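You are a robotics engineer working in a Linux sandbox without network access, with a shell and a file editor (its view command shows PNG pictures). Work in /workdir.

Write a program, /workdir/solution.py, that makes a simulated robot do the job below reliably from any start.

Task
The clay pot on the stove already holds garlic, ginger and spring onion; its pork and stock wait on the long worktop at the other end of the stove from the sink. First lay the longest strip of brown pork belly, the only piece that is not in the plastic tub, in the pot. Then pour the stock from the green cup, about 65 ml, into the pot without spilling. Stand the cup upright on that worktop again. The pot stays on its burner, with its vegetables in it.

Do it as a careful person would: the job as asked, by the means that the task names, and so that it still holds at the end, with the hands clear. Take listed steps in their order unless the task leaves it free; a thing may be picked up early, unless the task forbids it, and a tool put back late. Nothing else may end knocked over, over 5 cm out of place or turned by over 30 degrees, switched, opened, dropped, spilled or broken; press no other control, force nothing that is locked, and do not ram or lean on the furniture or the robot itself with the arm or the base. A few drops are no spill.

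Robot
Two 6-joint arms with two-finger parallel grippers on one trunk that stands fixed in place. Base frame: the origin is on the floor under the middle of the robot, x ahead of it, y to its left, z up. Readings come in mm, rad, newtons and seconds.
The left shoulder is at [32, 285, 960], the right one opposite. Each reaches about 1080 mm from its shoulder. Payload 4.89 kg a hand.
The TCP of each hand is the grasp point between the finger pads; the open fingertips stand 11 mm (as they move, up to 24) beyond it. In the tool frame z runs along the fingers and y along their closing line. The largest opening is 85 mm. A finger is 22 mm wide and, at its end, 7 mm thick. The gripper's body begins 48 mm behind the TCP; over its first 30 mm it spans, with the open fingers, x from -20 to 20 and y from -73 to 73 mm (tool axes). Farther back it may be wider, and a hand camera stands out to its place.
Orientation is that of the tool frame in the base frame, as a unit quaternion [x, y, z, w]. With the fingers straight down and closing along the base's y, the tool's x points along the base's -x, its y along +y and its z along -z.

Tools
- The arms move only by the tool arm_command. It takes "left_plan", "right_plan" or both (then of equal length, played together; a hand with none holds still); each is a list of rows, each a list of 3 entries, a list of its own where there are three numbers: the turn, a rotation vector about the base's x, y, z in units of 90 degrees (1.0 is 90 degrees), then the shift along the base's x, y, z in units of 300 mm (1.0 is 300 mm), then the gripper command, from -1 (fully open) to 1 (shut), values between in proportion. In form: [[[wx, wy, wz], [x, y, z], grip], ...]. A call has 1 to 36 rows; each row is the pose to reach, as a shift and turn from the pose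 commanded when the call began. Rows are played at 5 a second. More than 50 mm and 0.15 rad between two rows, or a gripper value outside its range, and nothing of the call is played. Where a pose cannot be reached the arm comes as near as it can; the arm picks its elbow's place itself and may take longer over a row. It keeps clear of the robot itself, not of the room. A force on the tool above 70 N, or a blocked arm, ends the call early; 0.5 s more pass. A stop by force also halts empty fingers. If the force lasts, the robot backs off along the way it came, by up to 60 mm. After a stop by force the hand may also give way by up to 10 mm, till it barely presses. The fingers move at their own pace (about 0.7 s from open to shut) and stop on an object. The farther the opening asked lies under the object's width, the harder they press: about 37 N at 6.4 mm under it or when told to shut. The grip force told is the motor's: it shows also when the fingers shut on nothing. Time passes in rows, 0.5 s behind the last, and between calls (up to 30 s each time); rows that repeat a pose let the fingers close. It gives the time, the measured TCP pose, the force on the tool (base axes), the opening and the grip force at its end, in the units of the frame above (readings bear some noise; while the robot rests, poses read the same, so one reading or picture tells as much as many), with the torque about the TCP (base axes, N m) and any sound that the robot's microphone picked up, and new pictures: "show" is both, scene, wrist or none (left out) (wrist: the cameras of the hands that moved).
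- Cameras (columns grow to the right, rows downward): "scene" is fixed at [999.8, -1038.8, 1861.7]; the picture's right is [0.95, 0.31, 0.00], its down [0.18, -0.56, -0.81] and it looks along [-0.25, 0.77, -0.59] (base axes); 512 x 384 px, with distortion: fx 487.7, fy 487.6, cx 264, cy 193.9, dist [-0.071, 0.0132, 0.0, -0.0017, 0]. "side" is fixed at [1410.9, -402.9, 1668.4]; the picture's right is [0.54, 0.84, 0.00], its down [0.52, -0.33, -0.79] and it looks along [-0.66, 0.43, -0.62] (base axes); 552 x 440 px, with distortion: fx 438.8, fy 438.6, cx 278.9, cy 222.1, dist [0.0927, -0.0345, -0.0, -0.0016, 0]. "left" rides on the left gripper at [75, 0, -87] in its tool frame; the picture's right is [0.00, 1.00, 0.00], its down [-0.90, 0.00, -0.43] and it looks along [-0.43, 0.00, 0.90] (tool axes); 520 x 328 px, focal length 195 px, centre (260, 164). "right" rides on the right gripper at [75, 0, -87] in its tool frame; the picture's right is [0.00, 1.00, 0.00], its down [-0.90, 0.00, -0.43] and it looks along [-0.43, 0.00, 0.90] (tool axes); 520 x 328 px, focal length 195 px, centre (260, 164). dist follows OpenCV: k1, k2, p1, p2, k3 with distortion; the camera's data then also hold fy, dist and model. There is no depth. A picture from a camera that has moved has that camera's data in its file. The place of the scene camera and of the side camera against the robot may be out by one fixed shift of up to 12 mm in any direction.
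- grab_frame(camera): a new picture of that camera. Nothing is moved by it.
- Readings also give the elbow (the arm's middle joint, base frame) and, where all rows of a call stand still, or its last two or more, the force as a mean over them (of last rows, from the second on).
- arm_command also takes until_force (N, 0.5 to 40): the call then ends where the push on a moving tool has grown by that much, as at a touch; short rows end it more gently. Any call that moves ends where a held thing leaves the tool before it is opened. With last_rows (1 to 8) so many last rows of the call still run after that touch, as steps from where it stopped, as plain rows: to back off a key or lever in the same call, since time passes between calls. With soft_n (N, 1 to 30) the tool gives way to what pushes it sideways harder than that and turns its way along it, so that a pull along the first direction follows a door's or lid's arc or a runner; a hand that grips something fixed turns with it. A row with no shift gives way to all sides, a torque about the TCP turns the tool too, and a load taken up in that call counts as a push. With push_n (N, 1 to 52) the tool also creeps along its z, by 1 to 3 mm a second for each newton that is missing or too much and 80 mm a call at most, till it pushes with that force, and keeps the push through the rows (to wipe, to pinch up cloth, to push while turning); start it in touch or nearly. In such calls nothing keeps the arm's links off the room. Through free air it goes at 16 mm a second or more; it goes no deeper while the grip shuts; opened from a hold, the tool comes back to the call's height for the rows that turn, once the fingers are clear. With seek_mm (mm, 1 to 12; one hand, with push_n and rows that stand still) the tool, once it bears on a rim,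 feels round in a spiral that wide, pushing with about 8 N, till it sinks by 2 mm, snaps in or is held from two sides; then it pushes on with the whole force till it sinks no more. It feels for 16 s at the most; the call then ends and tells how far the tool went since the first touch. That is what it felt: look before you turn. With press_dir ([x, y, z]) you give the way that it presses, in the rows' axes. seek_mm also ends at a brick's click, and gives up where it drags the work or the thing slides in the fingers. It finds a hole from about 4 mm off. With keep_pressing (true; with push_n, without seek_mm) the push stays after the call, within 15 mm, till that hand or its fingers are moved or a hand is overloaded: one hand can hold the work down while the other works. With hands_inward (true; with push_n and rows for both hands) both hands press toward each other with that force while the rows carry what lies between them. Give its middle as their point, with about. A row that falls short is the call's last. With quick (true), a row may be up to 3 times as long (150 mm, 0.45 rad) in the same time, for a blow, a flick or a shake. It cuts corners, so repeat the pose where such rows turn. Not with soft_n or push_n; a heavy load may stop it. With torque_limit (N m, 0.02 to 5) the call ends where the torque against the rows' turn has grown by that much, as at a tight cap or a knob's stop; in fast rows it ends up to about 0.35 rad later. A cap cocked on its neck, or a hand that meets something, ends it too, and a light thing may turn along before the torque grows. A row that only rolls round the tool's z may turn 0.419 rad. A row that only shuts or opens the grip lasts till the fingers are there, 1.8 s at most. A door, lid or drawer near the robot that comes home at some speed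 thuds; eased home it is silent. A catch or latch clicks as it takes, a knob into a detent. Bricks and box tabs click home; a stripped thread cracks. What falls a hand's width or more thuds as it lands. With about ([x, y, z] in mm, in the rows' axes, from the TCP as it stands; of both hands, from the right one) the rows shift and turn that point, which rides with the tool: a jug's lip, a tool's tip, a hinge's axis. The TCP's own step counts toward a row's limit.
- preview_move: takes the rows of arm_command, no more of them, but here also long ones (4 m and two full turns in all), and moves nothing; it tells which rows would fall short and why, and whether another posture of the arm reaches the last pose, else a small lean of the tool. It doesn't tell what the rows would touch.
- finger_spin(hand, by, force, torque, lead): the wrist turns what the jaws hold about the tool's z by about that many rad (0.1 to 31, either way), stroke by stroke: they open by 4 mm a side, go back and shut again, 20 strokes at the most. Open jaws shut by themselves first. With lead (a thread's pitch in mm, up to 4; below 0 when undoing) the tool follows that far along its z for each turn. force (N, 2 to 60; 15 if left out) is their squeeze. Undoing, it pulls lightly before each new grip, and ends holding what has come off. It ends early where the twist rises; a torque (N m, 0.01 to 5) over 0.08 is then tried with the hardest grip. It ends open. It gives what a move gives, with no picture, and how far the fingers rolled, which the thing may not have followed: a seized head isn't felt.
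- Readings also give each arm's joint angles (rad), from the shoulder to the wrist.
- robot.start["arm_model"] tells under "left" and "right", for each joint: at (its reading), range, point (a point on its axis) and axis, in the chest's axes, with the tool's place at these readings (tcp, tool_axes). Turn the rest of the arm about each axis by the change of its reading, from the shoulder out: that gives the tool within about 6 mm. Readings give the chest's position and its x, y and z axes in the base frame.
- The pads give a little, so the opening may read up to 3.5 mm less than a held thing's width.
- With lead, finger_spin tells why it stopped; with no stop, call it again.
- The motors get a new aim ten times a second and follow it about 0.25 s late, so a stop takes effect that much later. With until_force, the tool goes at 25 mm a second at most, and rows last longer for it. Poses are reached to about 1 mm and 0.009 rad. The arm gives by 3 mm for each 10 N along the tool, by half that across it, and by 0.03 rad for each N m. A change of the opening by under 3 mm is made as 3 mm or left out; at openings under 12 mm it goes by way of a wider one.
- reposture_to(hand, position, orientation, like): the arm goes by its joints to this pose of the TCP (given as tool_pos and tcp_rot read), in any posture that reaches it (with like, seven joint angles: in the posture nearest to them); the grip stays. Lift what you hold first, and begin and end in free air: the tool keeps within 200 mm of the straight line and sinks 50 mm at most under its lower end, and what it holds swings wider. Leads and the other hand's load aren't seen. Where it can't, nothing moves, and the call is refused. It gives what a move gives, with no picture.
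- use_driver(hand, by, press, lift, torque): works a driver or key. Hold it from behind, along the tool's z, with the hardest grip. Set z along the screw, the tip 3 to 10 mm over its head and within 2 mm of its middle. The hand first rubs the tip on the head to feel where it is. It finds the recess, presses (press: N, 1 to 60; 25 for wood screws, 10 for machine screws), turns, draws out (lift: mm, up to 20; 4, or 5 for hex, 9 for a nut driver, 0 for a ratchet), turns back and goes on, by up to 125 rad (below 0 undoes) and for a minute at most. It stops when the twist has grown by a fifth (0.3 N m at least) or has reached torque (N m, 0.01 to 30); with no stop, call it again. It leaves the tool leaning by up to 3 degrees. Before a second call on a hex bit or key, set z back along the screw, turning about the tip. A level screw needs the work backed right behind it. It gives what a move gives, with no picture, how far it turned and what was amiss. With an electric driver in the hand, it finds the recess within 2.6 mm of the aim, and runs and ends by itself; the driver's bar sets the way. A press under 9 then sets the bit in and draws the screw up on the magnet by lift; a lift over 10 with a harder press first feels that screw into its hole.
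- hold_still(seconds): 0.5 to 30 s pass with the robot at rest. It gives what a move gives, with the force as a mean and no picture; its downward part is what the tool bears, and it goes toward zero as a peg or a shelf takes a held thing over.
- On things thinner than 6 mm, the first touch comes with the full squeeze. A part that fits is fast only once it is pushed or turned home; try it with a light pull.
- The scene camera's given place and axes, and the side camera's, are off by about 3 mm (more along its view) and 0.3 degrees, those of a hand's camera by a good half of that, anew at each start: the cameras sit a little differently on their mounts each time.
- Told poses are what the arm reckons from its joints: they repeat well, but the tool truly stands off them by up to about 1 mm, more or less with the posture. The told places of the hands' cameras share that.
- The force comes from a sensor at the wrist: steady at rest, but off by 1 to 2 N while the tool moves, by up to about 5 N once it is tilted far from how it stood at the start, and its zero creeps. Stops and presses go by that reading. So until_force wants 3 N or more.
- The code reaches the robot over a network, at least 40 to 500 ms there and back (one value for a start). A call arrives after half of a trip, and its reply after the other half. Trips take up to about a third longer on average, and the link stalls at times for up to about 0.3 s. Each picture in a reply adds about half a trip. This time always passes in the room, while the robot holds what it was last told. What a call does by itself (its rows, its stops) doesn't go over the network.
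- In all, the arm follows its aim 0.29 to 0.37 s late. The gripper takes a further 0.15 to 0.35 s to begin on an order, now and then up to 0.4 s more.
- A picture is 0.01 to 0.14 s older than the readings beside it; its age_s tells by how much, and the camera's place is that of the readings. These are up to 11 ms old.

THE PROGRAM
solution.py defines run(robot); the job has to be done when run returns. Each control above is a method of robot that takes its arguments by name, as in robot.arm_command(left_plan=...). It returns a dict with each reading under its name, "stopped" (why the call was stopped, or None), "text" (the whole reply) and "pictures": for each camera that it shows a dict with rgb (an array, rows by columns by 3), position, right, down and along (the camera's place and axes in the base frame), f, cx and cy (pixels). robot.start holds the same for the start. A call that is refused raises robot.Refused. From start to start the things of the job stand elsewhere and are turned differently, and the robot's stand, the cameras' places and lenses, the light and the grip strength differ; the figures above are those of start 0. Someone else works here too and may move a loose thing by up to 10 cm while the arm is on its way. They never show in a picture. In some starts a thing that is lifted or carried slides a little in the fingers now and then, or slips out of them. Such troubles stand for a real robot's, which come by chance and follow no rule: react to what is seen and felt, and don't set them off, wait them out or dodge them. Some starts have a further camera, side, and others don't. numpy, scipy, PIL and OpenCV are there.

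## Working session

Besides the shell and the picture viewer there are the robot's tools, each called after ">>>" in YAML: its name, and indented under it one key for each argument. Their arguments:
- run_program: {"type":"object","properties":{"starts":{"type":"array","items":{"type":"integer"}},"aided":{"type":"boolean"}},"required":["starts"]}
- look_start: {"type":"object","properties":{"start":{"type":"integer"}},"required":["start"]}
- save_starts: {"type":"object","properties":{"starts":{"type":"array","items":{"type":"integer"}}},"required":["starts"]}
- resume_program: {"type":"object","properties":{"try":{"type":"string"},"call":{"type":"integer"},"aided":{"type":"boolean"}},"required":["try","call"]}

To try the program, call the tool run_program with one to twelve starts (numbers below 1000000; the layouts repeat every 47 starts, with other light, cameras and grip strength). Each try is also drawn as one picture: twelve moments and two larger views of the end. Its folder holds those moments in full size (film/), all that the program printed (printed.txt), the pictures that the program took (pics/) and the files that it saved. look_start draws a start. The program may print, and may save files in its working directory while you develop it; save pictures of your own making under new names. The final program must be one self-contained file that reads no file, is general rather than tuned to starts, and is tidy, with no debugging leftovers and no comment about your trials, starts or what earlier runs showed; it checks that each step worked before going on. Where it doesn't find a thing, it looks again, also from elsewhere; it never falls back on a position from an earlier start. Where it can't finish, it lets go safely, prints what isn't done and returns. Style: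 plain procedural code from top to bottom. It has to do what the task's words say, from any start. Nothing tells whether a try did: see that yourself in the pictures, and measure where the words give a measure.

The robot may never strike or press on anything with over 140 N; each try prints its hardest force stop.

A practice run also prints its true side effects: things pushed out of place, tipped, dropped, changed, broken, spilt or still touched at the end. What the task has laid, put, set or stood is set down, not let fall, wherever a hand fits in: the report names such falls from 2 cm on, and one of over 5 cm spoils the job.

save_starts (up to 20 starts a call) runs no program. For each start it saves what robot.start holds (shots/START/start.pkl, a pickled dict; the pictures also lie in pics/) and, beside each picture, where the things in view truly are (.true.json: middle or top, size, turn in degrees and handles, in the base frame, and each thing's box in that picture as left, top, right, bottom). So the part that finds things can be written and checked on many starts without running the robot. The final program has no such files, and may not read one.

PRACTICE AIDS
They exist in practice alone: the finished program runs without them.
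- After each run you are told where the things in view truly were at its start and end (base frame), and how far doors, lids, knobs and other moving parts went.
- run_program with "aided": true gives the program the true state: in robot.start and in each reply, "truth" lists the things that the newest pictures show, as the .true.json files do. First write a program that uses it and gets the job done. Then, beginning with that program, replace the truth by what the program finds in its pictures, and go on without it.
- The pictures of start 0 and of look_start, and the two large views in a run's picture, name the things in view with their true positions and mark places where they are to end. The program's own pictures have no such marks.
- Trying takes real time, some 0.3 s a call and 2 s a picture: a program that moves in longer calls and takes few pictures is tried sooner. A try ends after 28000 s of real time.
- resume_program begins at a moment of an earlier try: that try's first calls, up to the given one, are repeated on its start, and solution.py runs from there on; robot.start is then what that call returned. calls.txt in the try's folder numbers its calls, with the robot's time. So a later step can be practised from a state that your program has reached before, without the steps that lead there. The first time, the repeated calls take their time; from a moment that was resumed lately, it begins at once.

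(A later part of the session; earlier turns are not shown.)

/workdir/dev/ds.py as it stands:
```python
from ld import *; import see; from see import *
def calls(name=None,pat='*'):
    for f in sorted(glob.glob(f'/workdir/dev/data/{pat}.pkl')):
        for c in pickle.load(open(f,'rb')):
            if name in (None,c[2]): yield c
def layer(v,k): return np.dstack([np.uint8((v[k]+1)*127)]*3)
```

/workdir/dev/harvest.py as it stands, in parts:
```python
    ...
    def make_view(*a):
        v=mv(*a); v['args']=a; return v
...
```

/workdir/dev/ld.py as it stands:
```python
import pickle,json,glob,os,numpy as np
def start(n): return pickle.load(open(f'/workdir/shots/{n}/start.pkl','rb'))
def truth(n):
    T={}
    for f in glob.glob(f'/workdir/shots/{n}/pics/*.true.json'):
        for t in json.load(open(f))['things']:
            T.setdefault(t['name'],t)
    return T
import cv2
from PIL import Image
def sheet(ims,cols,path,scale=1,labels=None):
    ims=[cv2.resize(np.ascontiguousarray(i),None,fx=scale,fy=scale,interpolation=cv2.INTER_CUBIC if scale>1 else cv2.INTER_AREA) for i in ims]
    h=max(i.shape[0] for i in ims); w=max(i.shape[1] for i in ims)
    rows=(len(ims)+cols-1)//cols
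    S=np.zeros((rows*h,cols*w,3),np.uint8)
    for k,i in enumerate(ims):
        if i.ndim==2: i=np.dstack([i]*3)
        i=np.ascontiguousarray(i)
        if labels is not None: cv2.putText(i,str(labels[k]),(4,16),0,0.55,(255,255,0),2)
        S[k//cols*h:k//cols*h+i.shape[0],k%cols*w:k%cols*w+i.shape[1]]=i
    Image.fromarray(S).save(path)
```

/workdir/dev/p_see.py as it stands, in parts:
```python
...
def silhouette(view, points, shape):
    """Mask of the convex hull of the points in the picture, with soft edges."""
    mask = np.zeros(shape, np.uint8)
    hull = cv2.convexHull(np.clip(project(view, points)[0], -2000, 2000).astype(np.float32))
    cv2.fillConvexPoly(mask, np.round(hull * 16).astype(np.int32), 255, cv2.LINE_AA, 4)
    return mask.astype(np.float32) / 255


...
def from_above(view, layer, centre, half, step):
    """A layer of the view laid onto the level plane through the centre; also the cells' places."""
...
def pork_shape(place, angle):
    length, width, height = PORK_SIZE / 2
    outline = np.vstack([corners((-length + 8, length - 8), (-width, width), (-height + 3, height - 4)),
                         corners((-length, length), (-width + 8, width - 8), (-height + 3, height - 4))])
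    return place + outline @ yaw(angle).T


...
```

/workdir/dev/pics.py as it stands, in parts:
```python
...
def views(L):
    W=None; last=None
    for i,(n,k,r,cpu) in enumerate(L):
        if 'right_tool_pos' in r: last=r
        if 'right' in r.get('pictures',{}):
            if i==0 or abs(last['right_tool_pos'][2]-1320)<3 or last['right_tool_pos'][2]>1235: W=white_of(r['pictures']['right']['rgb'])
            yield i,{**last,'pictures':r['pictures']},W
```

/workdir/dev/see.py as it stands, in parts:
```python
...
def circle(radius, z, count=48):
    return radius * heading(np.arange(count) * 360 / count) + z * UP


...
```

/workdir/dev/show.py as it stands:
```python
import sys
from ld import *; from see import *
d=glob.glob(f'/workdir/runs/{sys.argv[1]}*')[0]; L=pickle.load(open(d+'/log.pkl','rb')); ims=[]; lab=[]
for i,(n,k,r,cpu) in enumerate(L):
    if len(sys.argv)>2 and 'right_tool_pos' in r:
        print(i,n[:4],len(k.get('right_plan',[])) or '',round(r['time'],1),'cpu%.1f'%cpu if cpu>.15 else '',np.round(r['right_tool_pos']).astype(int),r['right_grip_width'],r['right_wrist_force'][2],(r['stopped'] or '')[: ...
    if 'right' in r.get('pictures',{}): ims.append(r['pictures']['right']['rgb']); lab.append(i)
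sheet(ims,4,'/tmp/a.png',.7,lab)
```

>>> run_program:
  starts: [141,143,146,149,151,152,155,160,169,172,181,186]

```text
start 141: the program ran to its end; ended at 107 s after 46 calls; force stops 0; side effects: none; picture: runs/011_start141/film.png
truly, at the start (base frame, mm): long pork belly strip middle [692.0, -145.0, 934.0], turned 60.0 degrees; clay pot middle [742.0, 248.0, 993.0], turned -135.0 degrees; green cup middle [973.0, -207.0, 935.0], turned 127.0 degrees; worktop top [615.0, -700.0, 910.0], turned -135.0 degrees; ginger slice middle [670.0, 301.0, 963.0], turned -146.0 degrees; oven dial middle [439.0, 286.0, 866.0], turned to 0.0 degrees (shut 0.0, open 270.0); garlic clove middle [672.0, 256.0, 954.0], turned 156.0 degrees; spring onion piece middle [684.0, 288.0, 959.0], turned 50.0 degrees
truly, at the end (base frame, mm): long pork belly strip middle [740.0, 252.0, 986.0], turned 42.0 degrees; clay pot middle [742.0, 248.0, 993.0], turned -135.0 degrees; green cup middle [774.0, -122.0, 935.0], turned 139.0 degrees; lid middle [1023.0, -131.0, 1163.0], turned -132.0 degrees; small white bowl middle [887.0, -276.0, 931.0], turned -135.0 degrees; sugar spoon middle [839.0, -376.0, 951.0], turned -70.0 degrees; peeled chestnut middle [918.0, -74.0, 962.0], turned 118.0 degrees; sugar jar middle [830.0, -357.0, 937.0], turned -135.0 degrees; peeled chestnut middle [888.0, -55.0, 952.0], turned 127.0 degrees; peeled chestnut middle [884.0, -30.0, 963.0], turned 111.0 degrees; peeled chestnut middle [913.0, -52.0, 966.0], turned -140.0 degrees; peeled chestnut middle [906.0, -18.0, 973.0], turned 46.0 degrees; oil bottle middle [1023.0, -131.0, 1039.0], turned -132.0 degrees; lid middle [1061.0, -66.0, 1153.0], turned -83.0 degrees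; peeled chestnut middle [912.0, -67.0, 944.0], turned -71.0 degrees; sauce dish middle [766.0, -394.0, 923.0], turned -135.0 degrees
truly, parts that move: oven dial turns from 0 (shut) to 270 (open) degrees: 0 at the start, 0 to 0 on the way, 0 at the end
Done.

start 143: the program ran to its end; ended at 104 s after 46 calls; force stops 0; side effects: none; picture: runs/011_start143/film.png
truly, at the start (base frame, mm): long pork belly strip middle [660.0, -260.0, 934.0], turned 91.0 degrees; clay pot middle [742.0, 248.0, 993.0], turned -135.0 degrees; green cup middle [973.0, -207.0, 935.0], turned 127.0 degrees; worktop top [615.0, -700.0, 910.0], turned -135.0 degrees; oven dial middle [439.0, 286.0, 866.0], turned to 0.0 degrees (shut 0.0, open 270.0)
truly, at the end (base frame, mm): long pork belly strip middle [729.0, 254.0, 981.0], turned 47.0 degrees; clay pot middle [742.0, 248.0, 993.0], turned -135.0 degrees; green cup middle [779.0, -117.0, 935.0], turned 138.0 degrees; worktop top [615.0, -700.0, 910.0], turned -135.0 degrees; lid middle [1023.0, -131.0, 1163.0], turned -132.0 degrees; small white bowl middle [887.0, -276.0, 931.0], turned -135.0 degrees; peeled chestnut middle [918.0, -74.0, 962.0], turned 118.0 degrees; peeled chestnut middle [888.0, -55.0, 952.0], turned 127.0 degrees; sugar spoon middle [839.0, -376.0, 951.0], turned -70.0 degrees; peeled chestnut middle [913.0, -52.0, 966.0], turned -140.0 degrees; peeled chestnut middle [884.0, -30.0, 963.0], turned 111.0 degrees; sugar jar middle [830.0, -357.0, 937.0], turned -135.0 degrees; peeled chestnut middle [906.0, -18.0, 973.0], turned 46.0 degrees; lid middle [1061.0, -66.0, 1153.0], turned -83.0 degrees; oil bottle middle [1023.0, -131.0, 1039.0], turned -132.0 degrees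; peeled chestnut middle [912.0, -67.0, 944.0], turned -71.0 degrees
truly, parts that move: oven dial turns from 0 (shut) to 270 (open) degrees: 0 at the start, 0 to 0 on the way, 0 at the end; front left burner knob turns from 0 (shut) to 270 (open) degrees: 0 at the start, 0 to 0 on the way, 0 at the end; rear left burner knob turns from 0 (shut) to 270 (open) degrees: 0 at the start, 0 to 0 on the way, 0 at the end
Done.

start 146: the program ran to its end; ended at 124 s after 54 calls; force stops 0; side effects: none; picture: runs/011_start146/film.png
truly, at the start (base frame, mm): long pork belly strip middle [841.0, -72.0, 934.0], turned 158.0 degrees; clay pot middle [813.0, 318.0, 993.0], turned -135.0 degrees; green cup middle [1044.0, -136.0, 935.0], turned 127.0 degrees; worktop top [686.0, -629.0, 910.0], turned -135.0 degrees; lid middle [574.0, -628.0, 1093.0], turned -135.0 degrees; soy sauce bottle middle [574.0, -628.0, 1004.0], turned -135.0 degrees; short pork belly piece middle [468.0, -542.0, 933.0], turned -135.0 degrees; red pork belly strip middle [418.0, -463.0, 936.0], turned -134.0 degrees; plastic tub middle [474.0, -474.0, 938.0], turned -135.0 degrees; thick pork belly piece middle [523.0, -489.0, 938.0], turned -135.0 degrees; pork belly cube middle [474.0, -406.0, 935.0], turned -130.0 degrees; narrow pork belly strip middle [529.0, -416.0, 935.0], turned -43.0 degrees; oven dial middle [510.0, 357.0, 866.0], turned to 0.0 degrees (shut 0.0, open 270.0); kitchen scale tare button middle [388.0, -805.0, 929.0], slid to -0.0 (shut 0.0, open 2.0); dial middle [622.0, -721.0, 958.0], turned to 0.0 degrees (shut 0.0, open 355.0); ginger slice middle [741.0, 372.0, 963.0], turned -146.0 degrees
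truly, at the end (base frame, mm): long pork belly strip middle [796.0, 289.0, 980.0], turned -159.0 degrees; clay pot middle [813.0, 318.0, 993.0], turned -135.0 degrees; green cup middle [855.0, -44.0, 935.0], turned 130.0 degrees; worktop top [686.0, -629.0, 910.0], turned -135.0 degrees; lid middle [1093.0, -61.0, 1163.0], turned -132.0 degrees; small white bowl middle [958.0, -206.0, 931.0], turned -135.0 degrees; peeled chestnut middle [989.0, -4.0, 962.0], turned 118.0 degrees; sugar spoon middle [910.0, -306.0, 951.0], turned -70.0 degrees; peeled chestnut middle [958.0, 16.0, 952.0], turned 127.0 degrees; peeled chestnut middle [984.0, 19.0, 966.0], turned -140.0 degrees; sugar jar middle [900.0, -286.0, 937.0], turned -135.0 degrees; peeled chestnut middle [955.0, 41.0, 963.0], turned 111.0 degrees; lid middle [1132.0, 5.0, 1153.0], turned -83.0 degrees; peeled chestnut middle [976.0, 52.0, 973.0], turned 46.0 degrees; oil bottle middle [1093.0, -61.0, 1039.0], turned -132.0 degrees; peeled chestnut middle [983.0, 4.0, 944.0], turned -71.0 degrees
truly, parts that move: oven dial turns from 0 (shut) to 270 (open) degrees: 0 at the start, 0 to 0 on the way, 0 at the end; kitchen scale tare button slides from 0 (shut) to 2 (open) mm: -0 at the start, -0 to -0 on the way, -0 at the end; dial turns from 0 (shut) to 355 (open) degrees: 0 at the start, 0 to 0 on the way, 0 at the end; front left burner knob turns from 0 (shut) to 270 (open) degrees: 0 at the start, 0 to 0 on the way, 0 at the end; rear left burner knob turns from 0 (shut) to 270 (open) degrees: 0 at the start, 0 to 0 on the way, 0 at the end; front right burner knob turns from 0 (shut) to 270 (open) degrees: 180 at the start, 180 to 180 on the way, 180 at the end
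Done.

start 149: the program ran to its end; ended at 120 s after 53 calls; force stops 0; side effects: none; picture: runs/011_start149/film.png
truly, at the start (base frame, mm): long pork belly strip middle [797.0, -126.0, 934.0], turned 1.0 degrees; clay pot middle [742.0, 248.0, 993.0], turned -135.0 degrees; green cup middle [973.0, -207.0, 935.0], turned 127.0 degrees; worktop top [615.0, -700.0, 910.0], turned -135.0 degrees; ginger slice middle [670.0, 301.0, 963.0], turned -146.0 degrees; garlic clove middle [672.0, 256.0, 954.0], turned 156.0 degrees; spring onion piece middle [684.0, 288.0, 959.0], turned 50.0 degrees; ginger slice middle [685.0, 234.0, 952.0], turned -135.0 degrees; spring onion piece middle [698.0, 287.0, 953.0], turned -86.0 degrees; spring onion piece middle [706.0, 236.0, 956.0], turned 106.0 degrees; spring onion piece middle [700.0, 216.0, 955.0], turned -62.0 degrees; spring onion piece middle [700.0, 201.0, 954.0], turned -68.0 degrees; spring onion piece middle [709.0, 274.0, 952.0], turned 100.0 degrees; spring onion piece middle [717.0, 281.0, 952.0], turned 97.0 degrees; spring onion piece middle [728.0, 268.0, 956.0], turned 91.0 degrees; spring onion piece middle [734.0, 255.0, 952.0], turned 77.0 degrees
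truly, at the end (base frame, mm): long pork belly strip middle [729.0, 255.0, 982.0], turned 33.0 degrees; clay pot middle [742.0, 248.0, 993.0], turned -135.0 degrees; green cup middle [792.0, -107.0, 935.0], turned 131.0 degrees; worktop top [615.0, -700.0, 910.0], turned -135.0 degrees; lid middle [1023.0, -131.0, 1163.0], turned -132.0 degrees; medium burner cap middle [407.0, 580.0, 918.0], turned -135.0 degrees; small white bowl middle [887.0, -276.0, 931.0], turned -135.0 degrees; peeled chestnut middle [918.0, -74.0, 962.0], turned 118.0 degrees; sugar spoon middle [839.0, -376.0, 951.0], turned -70.0 degrees; peeled chestnut middle [888.0, -55.0, 952.0], turned 127.0 degrees; peeled chestnut middle [913.0, -52.0, 966.0], turned -140.0 degrees; peeled chestnut middle [884.0, -30.0, 963.0], turned 111.0 degrees; sugar jar middle [830.0, -357.0, 937.0], turned -135.0 degrees; peeled chestnut middle [906.0, -18.0, 973.0], turned 46.0 degrees; lid middle [1061.0, -66.0, 1153.0], turned -83.0 degrees; oil bottle middle [1023.0, -131.0, 1039.0], turned -132.0 degrees
truly, parts that move: front left burner knob turns from 0 (shut) to 270 (open) degrees: 0 at the start, 0 to 0 on the way, 0 at the end; rear left burner knob turns from 0 (shut) to 270 (open) degrees: 0 at the start, 0 to 0 on the way, 0 at the end
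Done.

start 151: the program ran to its end; ended at 345 s after 162 calls; force stops 0; side effects: none; picture: runs/011_start151/film.png
truly, at the start (base frame, mm): long pork belly strip middle [712.0, -155.0, 934.0], turned 48.0 degrees; clay pot middle [813.0, 318.0, 993.0], turned -135.0 degrees; green cup middle [1044.0, -136.0, 935.0], turned 127.0 degrees; worktop top [686.0, -629.0, 910.0], turned -135.0 degrees; oven dial middle [510.0, 357.0, 866.0], turned to 0.0 degrees (shut 0.0, open 270.0)
truly, at the end (base frame, mm): long pork belly strip middle [653.0, -161.0, 934.0], turned 49.0 degrees; clay pot middle [813.0, 318.0, 993.0], turned -135.0 degrees; green cup middle [1044.0, -136.0, 935.0], turned 127.0 degrees; narrow pork belly strip middle [529.0, -416.0, 935.0], turned -43.0 degrees; pork belly cube middle [474.0, -406.0, 935.0], turned -130.0 degrees; thick pork belly piece middle [523.0, -489.0, 938.0], turned -135.0 degrees; plastic tub middle [474.0, -474.0, 938.0], turned -135.0 degrees; red pork belly strip middle [418.0, -463.0, 936.0], turned -134.0 degrees; sauce dish middle [836.0, -323.0, 923.0], turned -135.0 degrees; short pork belly piece middle [468.0, -542.0, 933.0], turned -135.0 degrees; medium burner cap middle [478.0, 651.0, 918.0], turned -135.0 degrees; sugar spoon middle [910.0, -306.0, 951.0], turned -70.0 degrees; sugar jar middle [900.0, -286.0, 937.0], turned -135.0 degrees; clay pot lid middle [757.0, -559.0, 949.0], turned -135.0 degrees; front left burner knob middle [330.0, 537.0, 866.0], turned to 0.0 degrees (shut 0.0, open 270.0); cutlery drawer middle [604.0, -457.0, 768.0], slid to 0.0 (shut 0.0, open 420.0)
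truly, parts that move: oven dial turns from 0 (shut) to 270 (open) degrees: 0 at the start, 0 to 0 on the way, 0 at the end; front left burner knob turns from 0 (shut) to 270 (open) degrees: 0 at the start, 0 to 0 on the way, 0 at the end; rear left burner knob turns from 0 (shut) to 270 (open) degrees: 0 at the start, 0 to 0 on the way, 0 at the end; cutlery drawer slides from 0 (shut) to 420 (open) mm: 0 at the start, 0 to 0 on the way, 0 at the end; front right burner knob turns from 0 (shut) to 270 (open) degrees: 180 at the start, 180 to 180 on the way, 180 at the end
Setback: the thing is no longer where it was seen
Setback: the fingers did not get round the thing
Setback: the fingers did not get round the thing
Setback: the fingers did not get round the thing
Setback: the fingers did not get round the thing
Not done: lay the pork in the pot; pour the stock into the pot; stand the cup on the worktop

start 152: the program ran to its end; ended at 108 s after 46 calls; force stops 0; side effects: ginger slice was dropped, not set down; picture: runs/011_start152/film.png
truly, at the start (base frame, mm): long pork belly strip middle [712.0, -321.0, 934.0], turned -129.0 degrees; clay pot middle [813.0, 248.0, 993.0], turned -135.0 degrees; green cup middle [1044.0, -207.0, 935.0], turned 127.0 degrees; worktop top [686.0, -700.0, 910.0], turned -135.0 degrees
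truly, at the end (base frame, mm): long pork belly strip middle [792.0, 248.0, 981.0], turned -139.0 degrees; clay pot middle [813.0, 248.0, 993.0], turned -135.0 degrees; green cup middle [845.0, -123.0, 935.0], turned 140.0 degrees; worktop top [686.0, -700.0, 910.0], turned -135.0 degrees; lid middle [1093.0, -131.0, 1163.0], turned -132.0 degrees; small white bowl middle [958.0, -276.0, 931.0], turned -135.0 degrees; sugar spoon middle [910.0, -376.0, 951.0], turned -70.0 degrees; peeled chestnut middle [989.0, -74.0, 962.0], turned 118.0 degrees; sugar jar middle [900.0, -357.0, 937.0], turned -135.0 degrees; peeled chestnut middle [958.0, -55.0, 952.0], turned 127.0 degrees; peeled chestnut middle [955.0, -30.0, 963.0], turned 111.0 degrees; peeled chestnut middle [984.0, -52.0, 966.0], turned -140.0 degrees; peeled chestnut middle [976.0, -18.0, 973.0], turned 46.0 degrees; oil bottle middle [1093.0, -131.0, 1039.0], turned -132.0 degrees; lid middle [1132.0, -66.0, 1153.0], turned -83.0 degrees; peeled chestnut middle [983.0, -67.0, 944.0], turned -71.0 degrees
truly, parts that move: front left burner knob turns from 0 (shut) to 270 (open) degrees: 0 at the start, 0 to 0 on the way, 0 at the end; cutlery drawer slides from 0 (shut) to 420 (open) mm: 0 at the start, 0 to 0 on the way, 0 at the end
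Done.

start 155: the program ran to its end; ended at 144 s after 62 calls; force stops 0; side effects: none; picture: runs/011_start155/film.png
truly, at the start (base frame, mm): long pork belly strip middle [708.0, -200.0, 934.0], turned -177.0 degrees; clay pot middle [778.0, 212.0, 993.0], turned -135.0 degrees; green cup middle [1008.0, -242.0, 935.0], turned 127.0 degrees; worktop top [651.0, -735.0, 910.0], turned -135.0 degrees; ginger slice middle [706.0, 266.0, 963.0], turned -146.0 degrees; spring onion piece middle [719.0, 253.0, 959.0], turned 50.0 degrees; garlic clove middle [707.0, 221.0, 954.0], turned 156.0 degrees; ginger slice middle [720.0, 199.0, 952.0], turned -135.0 degrees; spring onion piece middle [733.0, 251.0, 953.0], turned -86.0 degrees; oven dial middle [474.0, 251.0, 866.0], turned to 0.0 degrees (shut 0.0, open 270.0); spring onion piece middle [741.0, 200.0, 956.0], turned 106.0 degrees; spring onion piece middle [744.0, 239.0, 952.0], turned 100.0 degrees; spring onion piece middle [735.0, 181.0, 955.0], turned -62.0 degrees; spring onion piece middle [736.0, 166.0, 954.0], turned -68.0 degrees; spring onion piece middle [752.0, 246.0, 952.0], turned 97.0 degrees; spring onion piece middle [763.0, 232.0, 956.0], turned 91.0 degrees
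truly, at the end (base frame, mm): long pork belly strip middle [776.0, 200.0, 980.0], turned -171.0 degrees; clay pot middle [778.0, 212.0, 993.0], turned -135.0 degrees; green cup middle [814.0, -153.0, 935.0], turned 141.0 degrees; worktop top [651.0, -735.0, 910.0], turned -135.0 degrees; lid middle [1058.0, -167.0, 1163.0], turned -132.0 degrees; small white bowl middle [923.0, -312.0, 931.0], turned -135.0 degrees; peeled chestnut middle [954.0, -110.0, 962.0], turned 118.0 degrees; peeled chestnut middle [923.0, -90.0, 952.0], turned 127.0 degrees; sugar spoon middle [875.0, -412.0, 951.0], turned -70.0 degrees; peeled chestnut middle [919.0, -65.0, 963.0], turned 111.0 degrees; peeled chestnut middle [949.0, -87.0, 966.0], turned -140.0 degrees; sugar jar middle [865.0, -392.0, 937.0], turned -135.0 degrees; medium burner cap middle [443.0, 545.0, 918.0], turned -135.0 degrees; peeled chestnut middle [941.0, -54.0, 973.0], turned 46.0 degrees; lid middle [1097.0, -101.0, 1153.0], turned -83.0 degrees; oil bottle middle [1058.0, -167.0, 1039.0], turned -132.0 degrees
truly, parts that move: oven dial turns from 0 (shut) to 270 (open) degrees: 0 at the start, 0 to 0 on the way, 0 at the end; front left burner knob turns from 0 (shut) to 270 (open) degrees: 0 at the start, 0 to 0 on the way, 0 at the end; rear left burner knob turns from 0 (shut) to 270 (open) degrees: 0 at the start, 0 to 0 on the way, 0 at the end; dial turns from 0 (shut) to 355 (open) degrees: 0 at the start, 0 to 0 on the way, 0 at the end; cutlery drawer slides from 0 (shut) to 420 (open) mm: 0 at the start, 0 to 0 on the way, 0 at the end; front right burner knob turns from 0 (shut) to 270 (open) degrees: 180 at the start, 180 to 180 on the way, 180 at the end
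Setback: the thing is no longer where it was seen
Setback: the thing is no longer where it was seen
Done.

start 160: the program ran to its end; ended at 106 s after 46 calls; force stops 0; side effects: none; picture: runs/011_start160/film.png
truly, at the start (base frame, mm): long pork belly strip middle [772.0, -100.0, 934.0], turned -93.0 degrees; clay pot middle [813.0, 318.0, 993.0], turned -135.0 degrees; green cup middle [1044.0, -136.0, 935.0], turned 127.0 degrees; worktop top [686.0, -629.0, 910.0], turned -135.0 degrees
truly, at the end (base frame, mm): long pork belly strip middle [782.0, 306.0, 982.0], turned -117.0 degrees; clay pot middle [813.0, 318.0, 993.0], turned -135.0 degrees; green cup middle [849.0, -47.0, 935.0], turned 139.0 degrees; worktop top [686.0, -629.0, 910.0], turned -135.0 degrees; lid middle [1093.0, -61.0, 1163.0], turned -132.0 degrees; small white bowl middle [958.0, -206.0, 931.0], turned -135.0 degrees; peeled chestnut middle [989.0, -4.0, 962.0], turned 118.0 degrees; sugar spoon middle [910.0, -306.0, 951.0], turned -70.0 degrees; peeled chestnut middle [958.0, 16.0, 952.0], turned 127.0 degrees; peeled chestnut middle [984.0, 19.0, 966.0], turned -140.0 degrees; sugar jar middle [900.0, -286.0, 937.0], turned -135.0 degrees; peeled chestnut middle [955.0, 41.0, 963.0], turned 111.0 degrees; lid middle [1132.0, 5.0, 1153.0], turned -83.0 degrees; peeled chestnut middle [976.0, 52.0, 973.0], turned 46.0 degrees; oil bottle middle [1093.0, -61.0, 1039.0], turned -132.0 degrees; peeled chestnut middle [983.0, 4.0, 944.0], turned -71.0 degrees
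Done.

start 169: the program ran to its end; ended at 147 s after 60 calls; force stops 0; side effects: none; picture: runs/011_start169/film.png
truly, at the start (base frame, mm): long pork belly strip middle [772.0, -125.0, 934.0], turned 22.0 degrees; clay pot middle [813.0, 318.0, 993.0], turned -135.0 degrees; green cup middle [1044.0, -136.0, 935.0], turned 127.0 degrees; worktop top [686.0, -629.0, 910.0], turned -135.0 degrees; pork belly cube middle [475.0, -406.0, 935.0], turned -130.0 degrees
truly, at the end (base frame, mm): long pork belly strip middle [795.0, 302.0, 981.0], turned 55.0 degrees; clay pot middle [813.0, 318.0, 993.0], turned -135.0 degrees; green cup middle [853.0, -44.0, 935.0], turned 133.0 degrees; worktop top [686.0, -629.0, 910.0], turned -135.0 degrees; lid middle [1093.0, -61.0, 1163.0], turned -132.0 degrees; small white bowl middle [958.0, -206.0, 931.0], turned -135.0 degrees; peeled chestnut middle [989.0, -4.0, 962.0], turned 118.0 degrees; sugar spoon middle [910.0, -306.0, 951.0], turned -70.0 degrees; peeled chestnut middle [958.0, 16.0, 952.0], turned 127.0 degrees; peeled chestnut middle [984.0, 19.0, 966.0], turned -140.0 degrees; sugar jar middle [900.0, -286.0, 937.0], turned -135.0 degrees; peeled chestnut middle [955.0, 41.0, 963.0], turned 111.0 degrees; lid middle [1132.0, 5.0, 1153.0], turned -83.0 degrees; peeled chestnut middle [976.0, 52.0, 973.0], turned 46.0 degrees; oil bottle middle [1093.0, -61.0, 1039.0], turned -132.0 degrees; peeled chestnut middle [983.0, 4.0, 944.0], turned -71.0 degrees
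Setback: the load slipped out of the fingers
Done.

start 172: the program ran to its end; ended at 116 s after 47 calls; force stops 0; side effects: none; picture: runs/011_start172/film.png
truly, at the start (base frame, mm): long pork belly strip middle [768.0, -128.0, 934.0], turned 127.0 degrees; clay pot middle [742.0, 248.0, 993.0], turned -135.0 degrees; green cup middle [973.0, -207.0, 935.0], turned 127.0 degrees; worktop top [615.0, -700.0, 910.0], turned -135.0 degrees; ginger slice middle [670.0, 301.0, 963.0], turned -146.0 degrees; oven dial middle [439.0, 286.0, 866.0], turned to 0.0 degrees (shut 0.0, open 270.0); garlic clove middle [672.0, 256.0, 954.0], turned 156.0 degrees; spring onion piece middle [684.0, 288.0, 959.0], turned 50.0 degrees; ginger slice middle [685.0, 234.0, 952.0], turned -135.0 degrees; rear right burner knob middle [536.0, 190.0, 866.0], turned to 0.0 degrees (shut 0.0, open 270.0); spring onion piece middle [698.0, 287.0, 953.0], turned -86.0 degrees; rear left burner knob middle [342.0, 383.0, 866.0], turned to 0.0 degrees (shut 0.0, open 270.0); spring onion piece middle [700.0, 216.0, 955.0], turned -62.0 degrees; spring onion piece middle [706.0, 236.0, 956.0], turned 106.0 degrees; spring onion piece middle [700.0, 201.0, 954.0], turned -68.0 degrees
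truly, at the end (base frame, mm): long pork belly strip middle [736.0, 253.0, 985.0], turned 41.0 degrees; clay pot middle [742.0, 248.0, 993.0], turned -135.0 degrees; green cup middle [779.0, -117.0, 935.0], turned 138.0 degrees; lid middle [1023.0, -131.0, 1163.0], turned -132.0 degrees; small white bowl middle [887.0, -276.0, 931.0], turned -135.0 degrees; peeled chestnut middle [918.0, -74.0, 962.0], turned 118.0 degrees; sugar spoon middle [839.0, -376.0, 951.0], turned -70.0 degrees; peeled chestnut middle [888.0, -55.0, 952.0], turned 127.0 degrees; peeled chestnut middle [913.0, -52.0, 966.0], turned -140.0 degrees; peeled chestnut middle [884.0, -30.0, 963.0], turned 111.0 degrees; sugar jar middle [830.0, -357.0, 937.0], turned -135.0 degrees; peeled chestnut middle [906.0, -18.0, 973.0], turned 46.0 degrees; lid middle [1061.0, -66.0, 1153.0], turned -83.0 degrees; oil bottle middle [1023.0, -131.0, 1039.0], turned -132.0 degrees; peeled chestnut middle [912.0, -67.0, 944.0], turned -71.0 degrees; peeled chestnut middle [931.0, -29.0, 973.0], turned 126.0 degrees
truly, parts that move: oven dial turns from 0 (shut) to 270 (open) degrees: 0 at the start, 0 to 0 on the way, 0 at the end; rear right burner knob turns from 0 (shut) to 270 (open) degrees: 0 at the start, 0 to 0 on the way, 0 at the end; rear left burner knob turns from 0 (shut) to 270 (open) degrees: 0 at the start, 0 to 0 on the way, 0 at the end; front left burner knob turns from 0 (shut) to 270 (open) degrees: 0 at the start, 0 to 0 on the way, 0 at the end
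Done.

start 181: the program ran to its end; ended at 108 s after 46 calls; force stops 0; side effects: none; picture: runs/011_start181/film.png
truly, at the start (base frame, mm): long pork belly strip middle [601.0, -237.0, 934.0], turned 8.0 degrees; clay pot middle [742.0, 248.0, 993.0], turned -135.0 degrees; green cup middle [973.0, -207.0, 935.0], turned 127.0 degrees; worktop top [615.0, -700.0, 910.0], turned -135.0 degrees; pork belly cube middle [404.0, -477.0, 935.0], turned -130.0 degrees; narrow pork belly strip middle [458.0, -486.0, 935.0], turned -43.0 degrees; oven dial middle [439.0, 286.0, 866.0], turned to 0.0 degrees (shut 0.0, open 270.0)
truly, at the end (base frame, mm): long pork belly strip middle [742.0, 254.0, 985.0], turned 40.0 degrees; clay pot middle [742.0, 248.0, 993.0], turned -135.0 degrees; green cup middle [774.0, -123.0, 935.0], turned 142.0 degrees; lid middle [1023.0, -131.0, 1163.0], turned -132.0 degrees; small white bowl middle [887.0, -276.0, 931.0], turned -135.0 degrees; sugar spoon middle [839.0, -376.0, 951.0], turned -70.0 degrees; peeled chestnut middle [918.0, -74.0, 962.0], turned 118.0 degrees; sugar jar middle [830.0, -357.0, 937.0], turned -135.0 degrees; peeled chestnut middle [888.0, -55.0, 952.0], turned 127.0 degrees; peeled chestnut middle [884.0, -30.0, 963.0], turned 111.0 degrees; peeled chestnut middle [913.0, -52.0, 966.0], turned -140.0 degrees; peeled chestnut middle [906.0, -18.0, 973.0], turned 46.0 degrees; oil bottle middle [1023.0, -131.0, 1039.0], turned -132.0 degrees; lid middle [1061.0, -66.0, 1153.0], turned -83.0 degrees; peeled chestnut middle [912.0, -67.0, 944.0], turned -71.0 degrees; sauce dish middle [766.0, -394.0, 923.0], turned -135.0 degrees
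truly, parts that move: oven dial turns from 0 (shut) to 270 (open) degrees: 0 at the start, 0 to 0 on the way, 0 at the end; front left burner knob turns from 0 (shut) to 270 (open) degrees: 0 at the start, 0 to 0 on the way, 0 at the end; cutlery drawer slides from 0 (shut) to 420 (open) mm: 0 at the start, 0 to 0 on the way, 0 at the end; front right burner knob turns from 0 (shut) to 270 (open) degrees: 180 at the start, 180 to 180 on the way, 180 at the end
Done.

start 186: the program ran to its end; ended at 119 s after 46 calls; force stops 0; side effects: none; picture: runs/011_start186/film.png
truly, at the start (base frame, mm): long pork belly strip middle [650.0, -247.0, 934.0], turned -175.0 degrees; clay pot middle [778.0, 283.0, 993.0], turned -135.0 degrees; green cup middle [1008.0, -171.0, 935.0], turned 127.0 degrees; worktop top [651.0, -665.0, 910.0], turned -135.0 degrees; pork belly cube middle [439.0, -442.0, 935.0], turned -130.0 degrees; narrow pork belly strip middle [493.0, -451.0, 935.0], turned -43.0 degrees; red pork belly strip middle [383.0, -499.0, 936.0], turned -134.0 degrees; plastic tub middle [439.0, -509.0, 938.0], turned -135.0 degrees
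truly, at the end (base frame, mm): long pork belly strip middle [764.0, 287.0, 984.0], turned -138.0 degrees; clay pot middle [778.0, 283.0, 993.0], turned -135.0 degrees; green cup middle [819.0, -78.0, 935.0], turned 132.0 degrees; lid middle [1058.0, -96.0, 1163.0], turned -132.0 degrees; small white bowl middle [923.0, -241.0, 931.0], turned -135.0 degrees; peeled chestnut middle [954.0, -39.0, 962.0], turned 118.0 degrees; sugar spoon middle [875.0, -341.0, 951.0], turned -70.0 degrees; peeled chestnut middle [923.0, -19.0, 952.0], turned 127.0 degrees; peeled chestnut middle [949.0, -17.0, 966.0], turned -140.0 degrees; peeled chestnut middle [919.0, 5.0, 963.0], turned 111.0 degrees; sugar jar middle [865.0, -322.0, 937.0], turned -135.0 degrees; peeled chestnut middle [941.0, 17.0, 973.0], turned 46.0 degrees; lid middle [1097.0, -30.0, 1153.0], turned -83.0 degrees; oil bottle middle [1058.0, -96.0, 1039.0], turned -132.0 degrees; peeled chestnut middle [948.0, -31.0, 944.0], turned -71.0 degrees; peeled chestnut middle [966.0, 6.0, 973.0], turned 126.0 degrees
truly, parts that move: cutlery drawer slides from 0 (shut) to 420 (open) mm: 0 at the start, 0 to 0 on the way, 0 at the end
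Done.
```

```bash
cd /workdir/dev; python harvest.py; python - <<'E'
from ds import *; from pics import *
ims=[];lab=[]
for tag,i,name,va,a,x in calls('find_pork','011_start15[15]'):
    if x is None and i<30:
        v=make_view(*va); ims+=[v['rgb'],layer(v,'brown')]; lab+=[f'{tag[-3:]}:{i}','']
L=log('011_start152')
for i,r,W in views(L):
    if i in (4,) or 14<i<26: ims.append(r['pictures']['right']['rgb']); lab.append(f'152:{i}')
for i,(n,k,r,c) in list(enumerate(L))[14:24]:
    if 'right_tool_pos' in r: print(i,n,r['time'],r['right_tool_pos'],r['right_grip_width'],r['right_wrist_force'],[l for l in r['text'].split('\n') if 'sound' in l or 'thud' in l])
sheet(ims,4,'/tmp/a.png',.7,lab)
E
```

```text
14 arm_command 28.2 [709.8, -325.8, 943.7] 39.3 [-1.2, -0.1, 0.1] []
15 arm_command 35.2 [792.9, 235.1, 1139.0] 39.3 [-1.4, 0.0, -5.2] []
17 arm_command 38.0 [806.6, 245.8, 1031.6] 39.3 [-1.4, -0.2, -5.2] []
18 arm_command 42.9 [805.1, 245.0, 996.4] 39.3 [-1.2, -0.1, -3.2] []
19 arm_command 44.2 [805.2, 245.0, 996.3] 39.3 [-1.2, -0.1, -2.8] []
20 arm_command 46.0 [805.6, 245.1, 995.2] 75.1 [-1.2, 0.1, -2.6] []
21 arm_command 48.6 [793.8, 234.4, 1141.0] 75.7 [-1.3, 0.0, -3.2] []
22 arm_command 50.8 [699.0, 150.9, 1169.7] 85.2 [-1.3, -0.1, -2.7] []
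```

View /tmp/a.png

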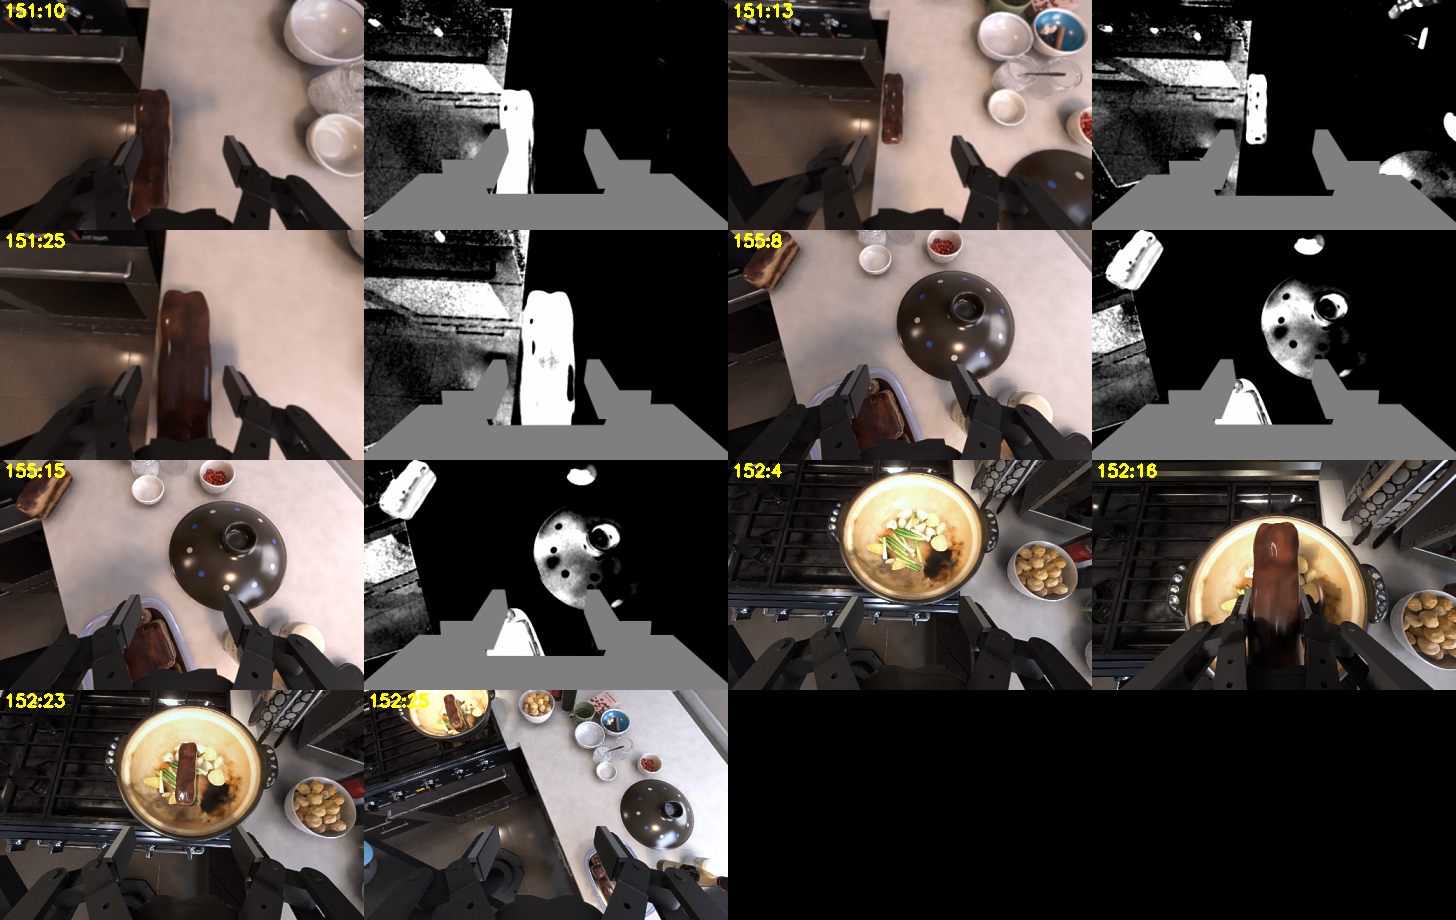

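```bash
cd /workdir/dev; cat > t16.py <<'E'
from ds import *; from pics import *
import matplotlib; matplotlib.use('Agg')
E
python - <<'E'
from ds import *; from pics import *
L=log('011_start152'); ims=[]
pot=np.array([813,248,955.])
for i,r,W in views(L):
    if i in (4,23):
        v=make_view(r,'right',W); v['rgbf']=v['rgb']
        ims.append(from_above(v,'rgbf',pot,125,.6)[0][::-1,::-1])
sheet(ims,2,'/tmp/b.png')
for tag,i,name,va,a,x in calls('find_pork'):
    v=make_view(*va)
    if v['position'][2]<1400 or i>8: continue
    n=int(tag.split('start')[1])%47; T=truth(n); t=T['long pork belly strip']
    rgb=cv2.GaussianBlur(v['rgb'].astype(np.float32),(0,0),.8)+6; W=v['white']
    red=np.log(rgb[...,0]/rgb[...,1]*W[1]/W[0]); yel=v['yellow']; sh=v['light'].shape
    m=cv2.erode(silhouette(v,pork_shape(np.array(t['centre']),t['yaw']),sh),np.ones((5,5)))>.9
    lid=silhouette(v,np.array(T['clay pot lid']['centre'])+circle(110,-15),sh)*v['seen']>.9
    fl=(v['brown']>0)&(np.arange(520)<220)&(np.arange(328)[:,None]>100)
    q=lambda k,ps:np.percentile(k,ps).round(2) if k.size else 0
    print(tag[-3:],'pork',q(red[m],[15,50]),q(yel[m],50),q(v['light'][m],50),'lid',q(red[lid],[50,90]),q(yel[lid],50),'floor',fl.sum(),q(red[fl],[50,90]),q(yel[fl],50))
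E
```

```text
Traceback (most recent call last):
  File "<stdin>", line 16, in <module>
KeyError: 'clay pot lid'
```

View /tmp/b.png

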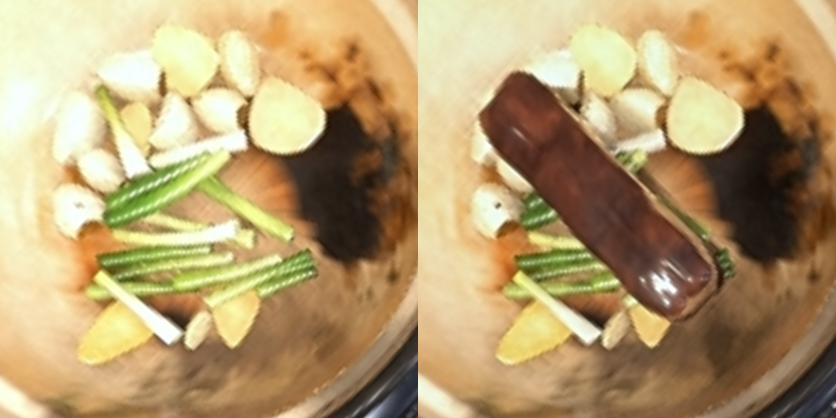

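```bash
cd /workdir/dev; python - <<'E'
from ds import *; from pics import *
L=log('011_start152'); ims=[]
pot=np.array([813,248,955.])
for i,r,W in views(L):
    if i in (23,25) or i>30:
        v=make_view(r,'right',W); v['rgbf']=v['rgb']
        if i>33: ims.append(from_above(v,'rgbf',pot,150,.9)[0][::-1,::-1]); print(i)
sheet(ims,3,'/tmp/b.png')
print(open('../runs/011_start152/printed.txt').read()[-600:])
for tag,i,name,va,a,x in calls('find_pork'):
    v=make_view(*va)
    if v['position'][2]<1400 or i>8: continue
    n=int(tag.split('start')[1])%47; T=truth(n); t=T['long pork belly strip']
    rgb=cv2.GaussianBlur(v['rgb'].astype(np.float32),(0,0),.8)+6; W=v['white']
    red=np.log(rgb[...,0]/rgb[...,1]*W[1]/W[0]); yel=v['yellow']; sh=v['light'].shape
    m=cv2.erode(silhouette(v,pork_shape(np.array(t['centre']),t['yaw']),sh),np.ones((5,5)))>.9
    lid=silhouette(v,np.array(T['clay pot']['centre'])+[-56,-878,-44]+circle(110,-15),sh)*v['seen']>.9
    fl=(v['brown']>0)&(np.arange(520)<220)&(np.arange(328)[:,None]>100)
    q=lambda k,ps:np.percentile(k,ps).round(2) if k.size else 0
    print(tag[-3:],'pork',q(red[m],[15,50]),q(yel[m],50),q(v['light'][m],50),'lid',q(red[lid],[50,90]),q(yel[lid],50),'floor',fl.sum(),q(red[fl],[50,90]),q(yel[fl],50))
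E
```

```text
35
39
46
Done.

rt3 pork [0.17 0.29] 0.1 0.27 lid [0.07 0.16] 0.09 floor 7737 [0.16 0.24] 0.13
101 pork [0.2  0.31] 0.13 0.28 lid [0.09 0.15] 0.11 floor 7315 [0.14 0.21] 0.12
107 pork [0.28 0.38] 0.13 0.25 lid [0.1  0.18] 0.11 floor 9382 [0.16 0.22] 0.14
114 pork [0.21 0.33] 0.08 0.25 lid [0.08 0.16] 0.1 floor 8321 [0.15 0.23] 0.11
119 pork [0.19 0.31] 0.14 0.26 lid [0.07 0.14] 0.11 floor 5687 [0.15 0.22] 0.14
130 pork [0.21 0.32] 0.18 0.32 lid [0.07 0.15] 0.1 floor 5561 [0.15 0.22] 0.16
135 pork [0.25 0.38] 0.18 0.25 lid [0.1  0.19] 0.08 floor 8347 [0.16 0.23] 0.16
138 pork [0.18 0.3 ] 0.07 0.26 lid [0.09 0.18] 0.09 floor 9358 [0.16 0.23] 0.11
t95 pork [0.28 0.38] 0.15 0.2 lid [0.07 0.16] 0.08 floor 7042 [0.16 0.23] 0.13
141 pork [0.28 0.36] 0.15 0.22 lid [0.08 0.14] 0.11 floor 7304 [0.14 0.21] 0.11
143 pork [0.25 0.36] 0.13 0.25 lid [0.08 0.15] 0.09 floor 7872 [0.15 0.21] 0.12
146 pork [0.19 0.27] 0.12 0.35 lid [0.08 0.17] 0.07 floor 7891 [0.16 0.24] 0.12
149 pork [0.2  0.36] 0.14 0.23 lid [0.08 0.16] 0.1 floor 7545 [0.15 0.21] 0.13
151 pork [0.27 0.35] 0.13 0.25 lid [0.07 0.15] 0.09 floor 6284 [0.15 0.23] 0.16
152 pork [0.23 0.32] 0.1 0.24 lid [0.06 0.12] 0.06 floor 4467 [0.14 0.22] 0.12
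155 pork [0.24 0.35] 0.11 0.26 lid [0.07 0.13] 0.07 floor 5725 [0.14 0.21] 0.11
160 pork [0.24 0.36] 0.19 0.23 lid [0.08 0.16] 0.1 floor 7148 [0.15 0.23] 0.15
169 pork [0.32 0.4 ] 0.14 0.22 lid [0.09 0.16] 0.1 floor 7976 [0.16 0.24] 0.12
172 pork [0.21 0.33] 0.18 0.28 lid [0.08 0.14] 0.1 floor 7453 [0.15 0.21] 0.13
181 pork [0.26 0.35] 0.11 0.22 lid [0.08 0.16] 0.1 floor 7587 [0.15 0.23] 0.12
186 pork [0.21 0.3 ] 0.08 0.26 lid [0.07 0.15] 0.11 floor 6220 [0.15 0.21] 0.14
```

View /tmp/b.png

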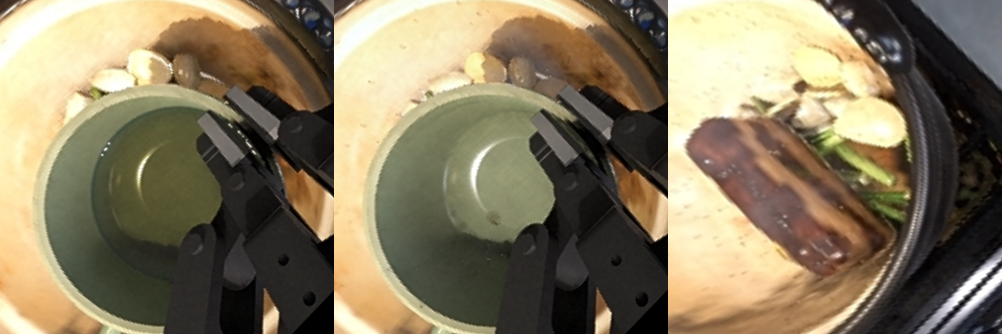

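```bash
cd /workdir; cat > solution.py <<'E'
def run(robot):
    for c in ("scene", "right"):
        r = robot.grab_frame(camera=c)
        print([(t["centre"], t["tilt"]) for t in r["truth"] if "ginger" in t["name"]])
E
sed -n 15,24p runs/011_start152/calls.txt
```

```text
15 35.2 s arm_command
16 35.3 s grab_frame
17 38.0 s arm_command
18 42.9 s arm_command
19 44.2 s arm_command
20 46.0 s arm_command
21 48.6 s arm_command
22 50.8 s arm_command
23 51.0 s grab_frame
24 55.2 s arm_command
```

>>> resume_program:
  try: "runs/011_start152"
  call: 23
  aided: true

```text
start 152: the program ran to its end; ended at 51 s after 2 calls; force stops 0; side effects: none; picture: runs/012_start152/film.png
truly, at the start (base frame, mm): long pork belly strip middle [712.0, -321.0, 934.0], turned -129.0 degrees; clay pot middle [813.0, 248.0, 993.0], turned -135.0 degrees; green cup middle [1044.0, -207.0, 935.0], turned 127.0 degrees; worktop top [686.0, -700.0, 910.0], turned -135.0 degrees
truly, at the end (base frame, mm): long pork belly strip middle [807.0, 250.0, 986.0], turned -136.0 degrees; clay pot middle [813.0, 248.0, 993.0], turned -135.0 degrees; green cup middle [1044.0, -207.0, 935.0], turned 127.0 degrees; worktop top [686.0, -700.0, 910.0], turned -135.0 degrees; spring onion piece middle [771.0, 201.0, 954.0], turned -68.0 degrees; spring onion piece middle [771.0, 216.0, 955.0], turned -62.0 degrees; ginger slice middle [756.0, 234.0, 952.0], turned -135.0 degrees; spring onion piece middle [776.0, 236.0, 956.0], turned 106.0 degrees; garlic clove middle [743.0, 256.0, 954.0], turned 156.0 degrees; spring onion piece middle [755.0, 288.0, 959.0], turned 50.0 degrees; ginger slice middle [741.0, 301.0, 963.0], turned -146.0 degrees; spring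 onion piece middle [818.0, 226.0, 953.0], turned 58.0 degrees; spring onion piece middle [797.0, 268.0, 957.0], turned 91.0 degrees; spring onion piece middle [804.0, 255.0, 952.0], turned 77.0 degrees; spring onion piece middle [779.0, 274.0, 952.0], turned 99.0 degrees; spring onion piece middle [769.0, 287.0, 953.0], turned -86.0 degrees
truly, parts that move: front left burner knob turns from 0 (shut) to 270 (open) degrees: 0 at the start, 0 to 0 on the way, 0 at the end; cutlery drawer slides from 0 (shut) to 420 (open) mm: 0 at the start, 0 to 0 on the way, 0 at the end
[([756.0, 234.0, 952.0], 3), ([741.0, 301.0, 963.0], 28)]
[([756.0, 234.0, 952.0], 3), ([741.0, 301.0, 963.0], 28)]
```

```bash
cd /workdir; cat > solution.py <<'E'
def run(robot):
    for c in ("scene", "right", "left"):
        r = robot.grab_frame(camera=c)
        print([(t["name"][:3], t["centre"], t["tilt"]) for t in r["truth"] if "ginger" in t["name"] or "long" in t["name"]])
E
sed -n 34,40p runs/011_start152/calls.txt
```

```text
34 75.6 s arm_command
35 75.7 s grab_frame
36 83.9 s arm_command
37 85.7 s hold_still
38 90.7 s arm_command
39 90.8 s grab_frame
40 95.9 s arm_command
```

>>> resume_program:
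  try: "runs/011_start152"
  call: 35
  aided: true

```text
start 152: the program ran to its end; ended at 76 s after 3 calls; force stops 0; side effects: green cup is still touched; picture: runs/013_start152/film.png
truly, at the start (base frame, mm): long pork belly strip middle [712.0, -321.0, 934.0], turned -129.0 degrees; clay pot middle [813.0, 248.0, 993.0], turned -135.0 degrees; green cup middle [1044.0, -207.0, 935.0], turned 127.0 degrees; worktop top [686.0, -700.0, 910.0], turned -135.0 degrees
truly, at the end (base frame, mm): long pork belly strip middle [807.0, 250.0, 986.0], turned -136.0 degrees; clay pot middle [813.0, 248.0, 993.0], turned -135.0 degrees; green cup middle [814.0, 203.0, 1108.0], turned 156.0 degrees; worktop top [686.0, -700.0, 910.0], turned -135.0 degrees; ginger slice middle [870.0, 204.0, 953.0], turned -137.0 degrees; garlic clove middle [898.0, 228.0, 960.0], turned -169.0 degrees; garlic clove middle [876.0, 241.0, 958.0], turned 71.0 degrees; spring onion piece middle [818.0, 226.0, 953.0], turned 58.0 degrees; spring onion piece middle [851.0, 254.0, 953.0], turned 104.0 degrees; spring onion piece middle [771.0, 216.0, 955.0], turned -62.0 degrees; ginger slice middle [901.0, 260.0, 961.0], turned -151.0 degrees; garlic clove middle [864.0, 268.0, 958.0], turned 154.0 degrees; spring onion piece middle [823.0, 271.0, 959.0], turned 119.0 degrees; garlic clove middle [887.0, 291.0, 964.0], turned 81.0 degrees; ginger slice middle [862.0, 292.0, 952.0], turned -136.0 degrees; garlic clove middle [859.0, 323.0, 962.0], turned 157.0 degrees
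truly, parts that move: front left burner knob turns from 0 (shut) to 270 (open) degrees: 0 at the start, 0 to 0 on the way, 0 at the end
[('lon', [807.0, 250.0, 986.0], 7), ('gin', [870.0, 204.0, 953.0], 7), ('gin', [901.0, 260.0, 961.0], 18), ('gin', [862.0, 292.0, 952.0], 4)]
[('lon', [807.0, 250.0, 986.0], 7), ('gin', [870.0, 204.0, 953.0], 7), ('gin', [901.0, 260.0, 961.0], 18), ('gin', [862.0, 292.0, 952.0], 4)]
[('lon', [807.0, 250.0, 986.0], 7), ('gin', [870.0, 204.0, 953.0], 7), ('gin', [901.0, 260.0, 961.0], 18), ('gin', [862.0, 292.0, 952.0], 4)]
```

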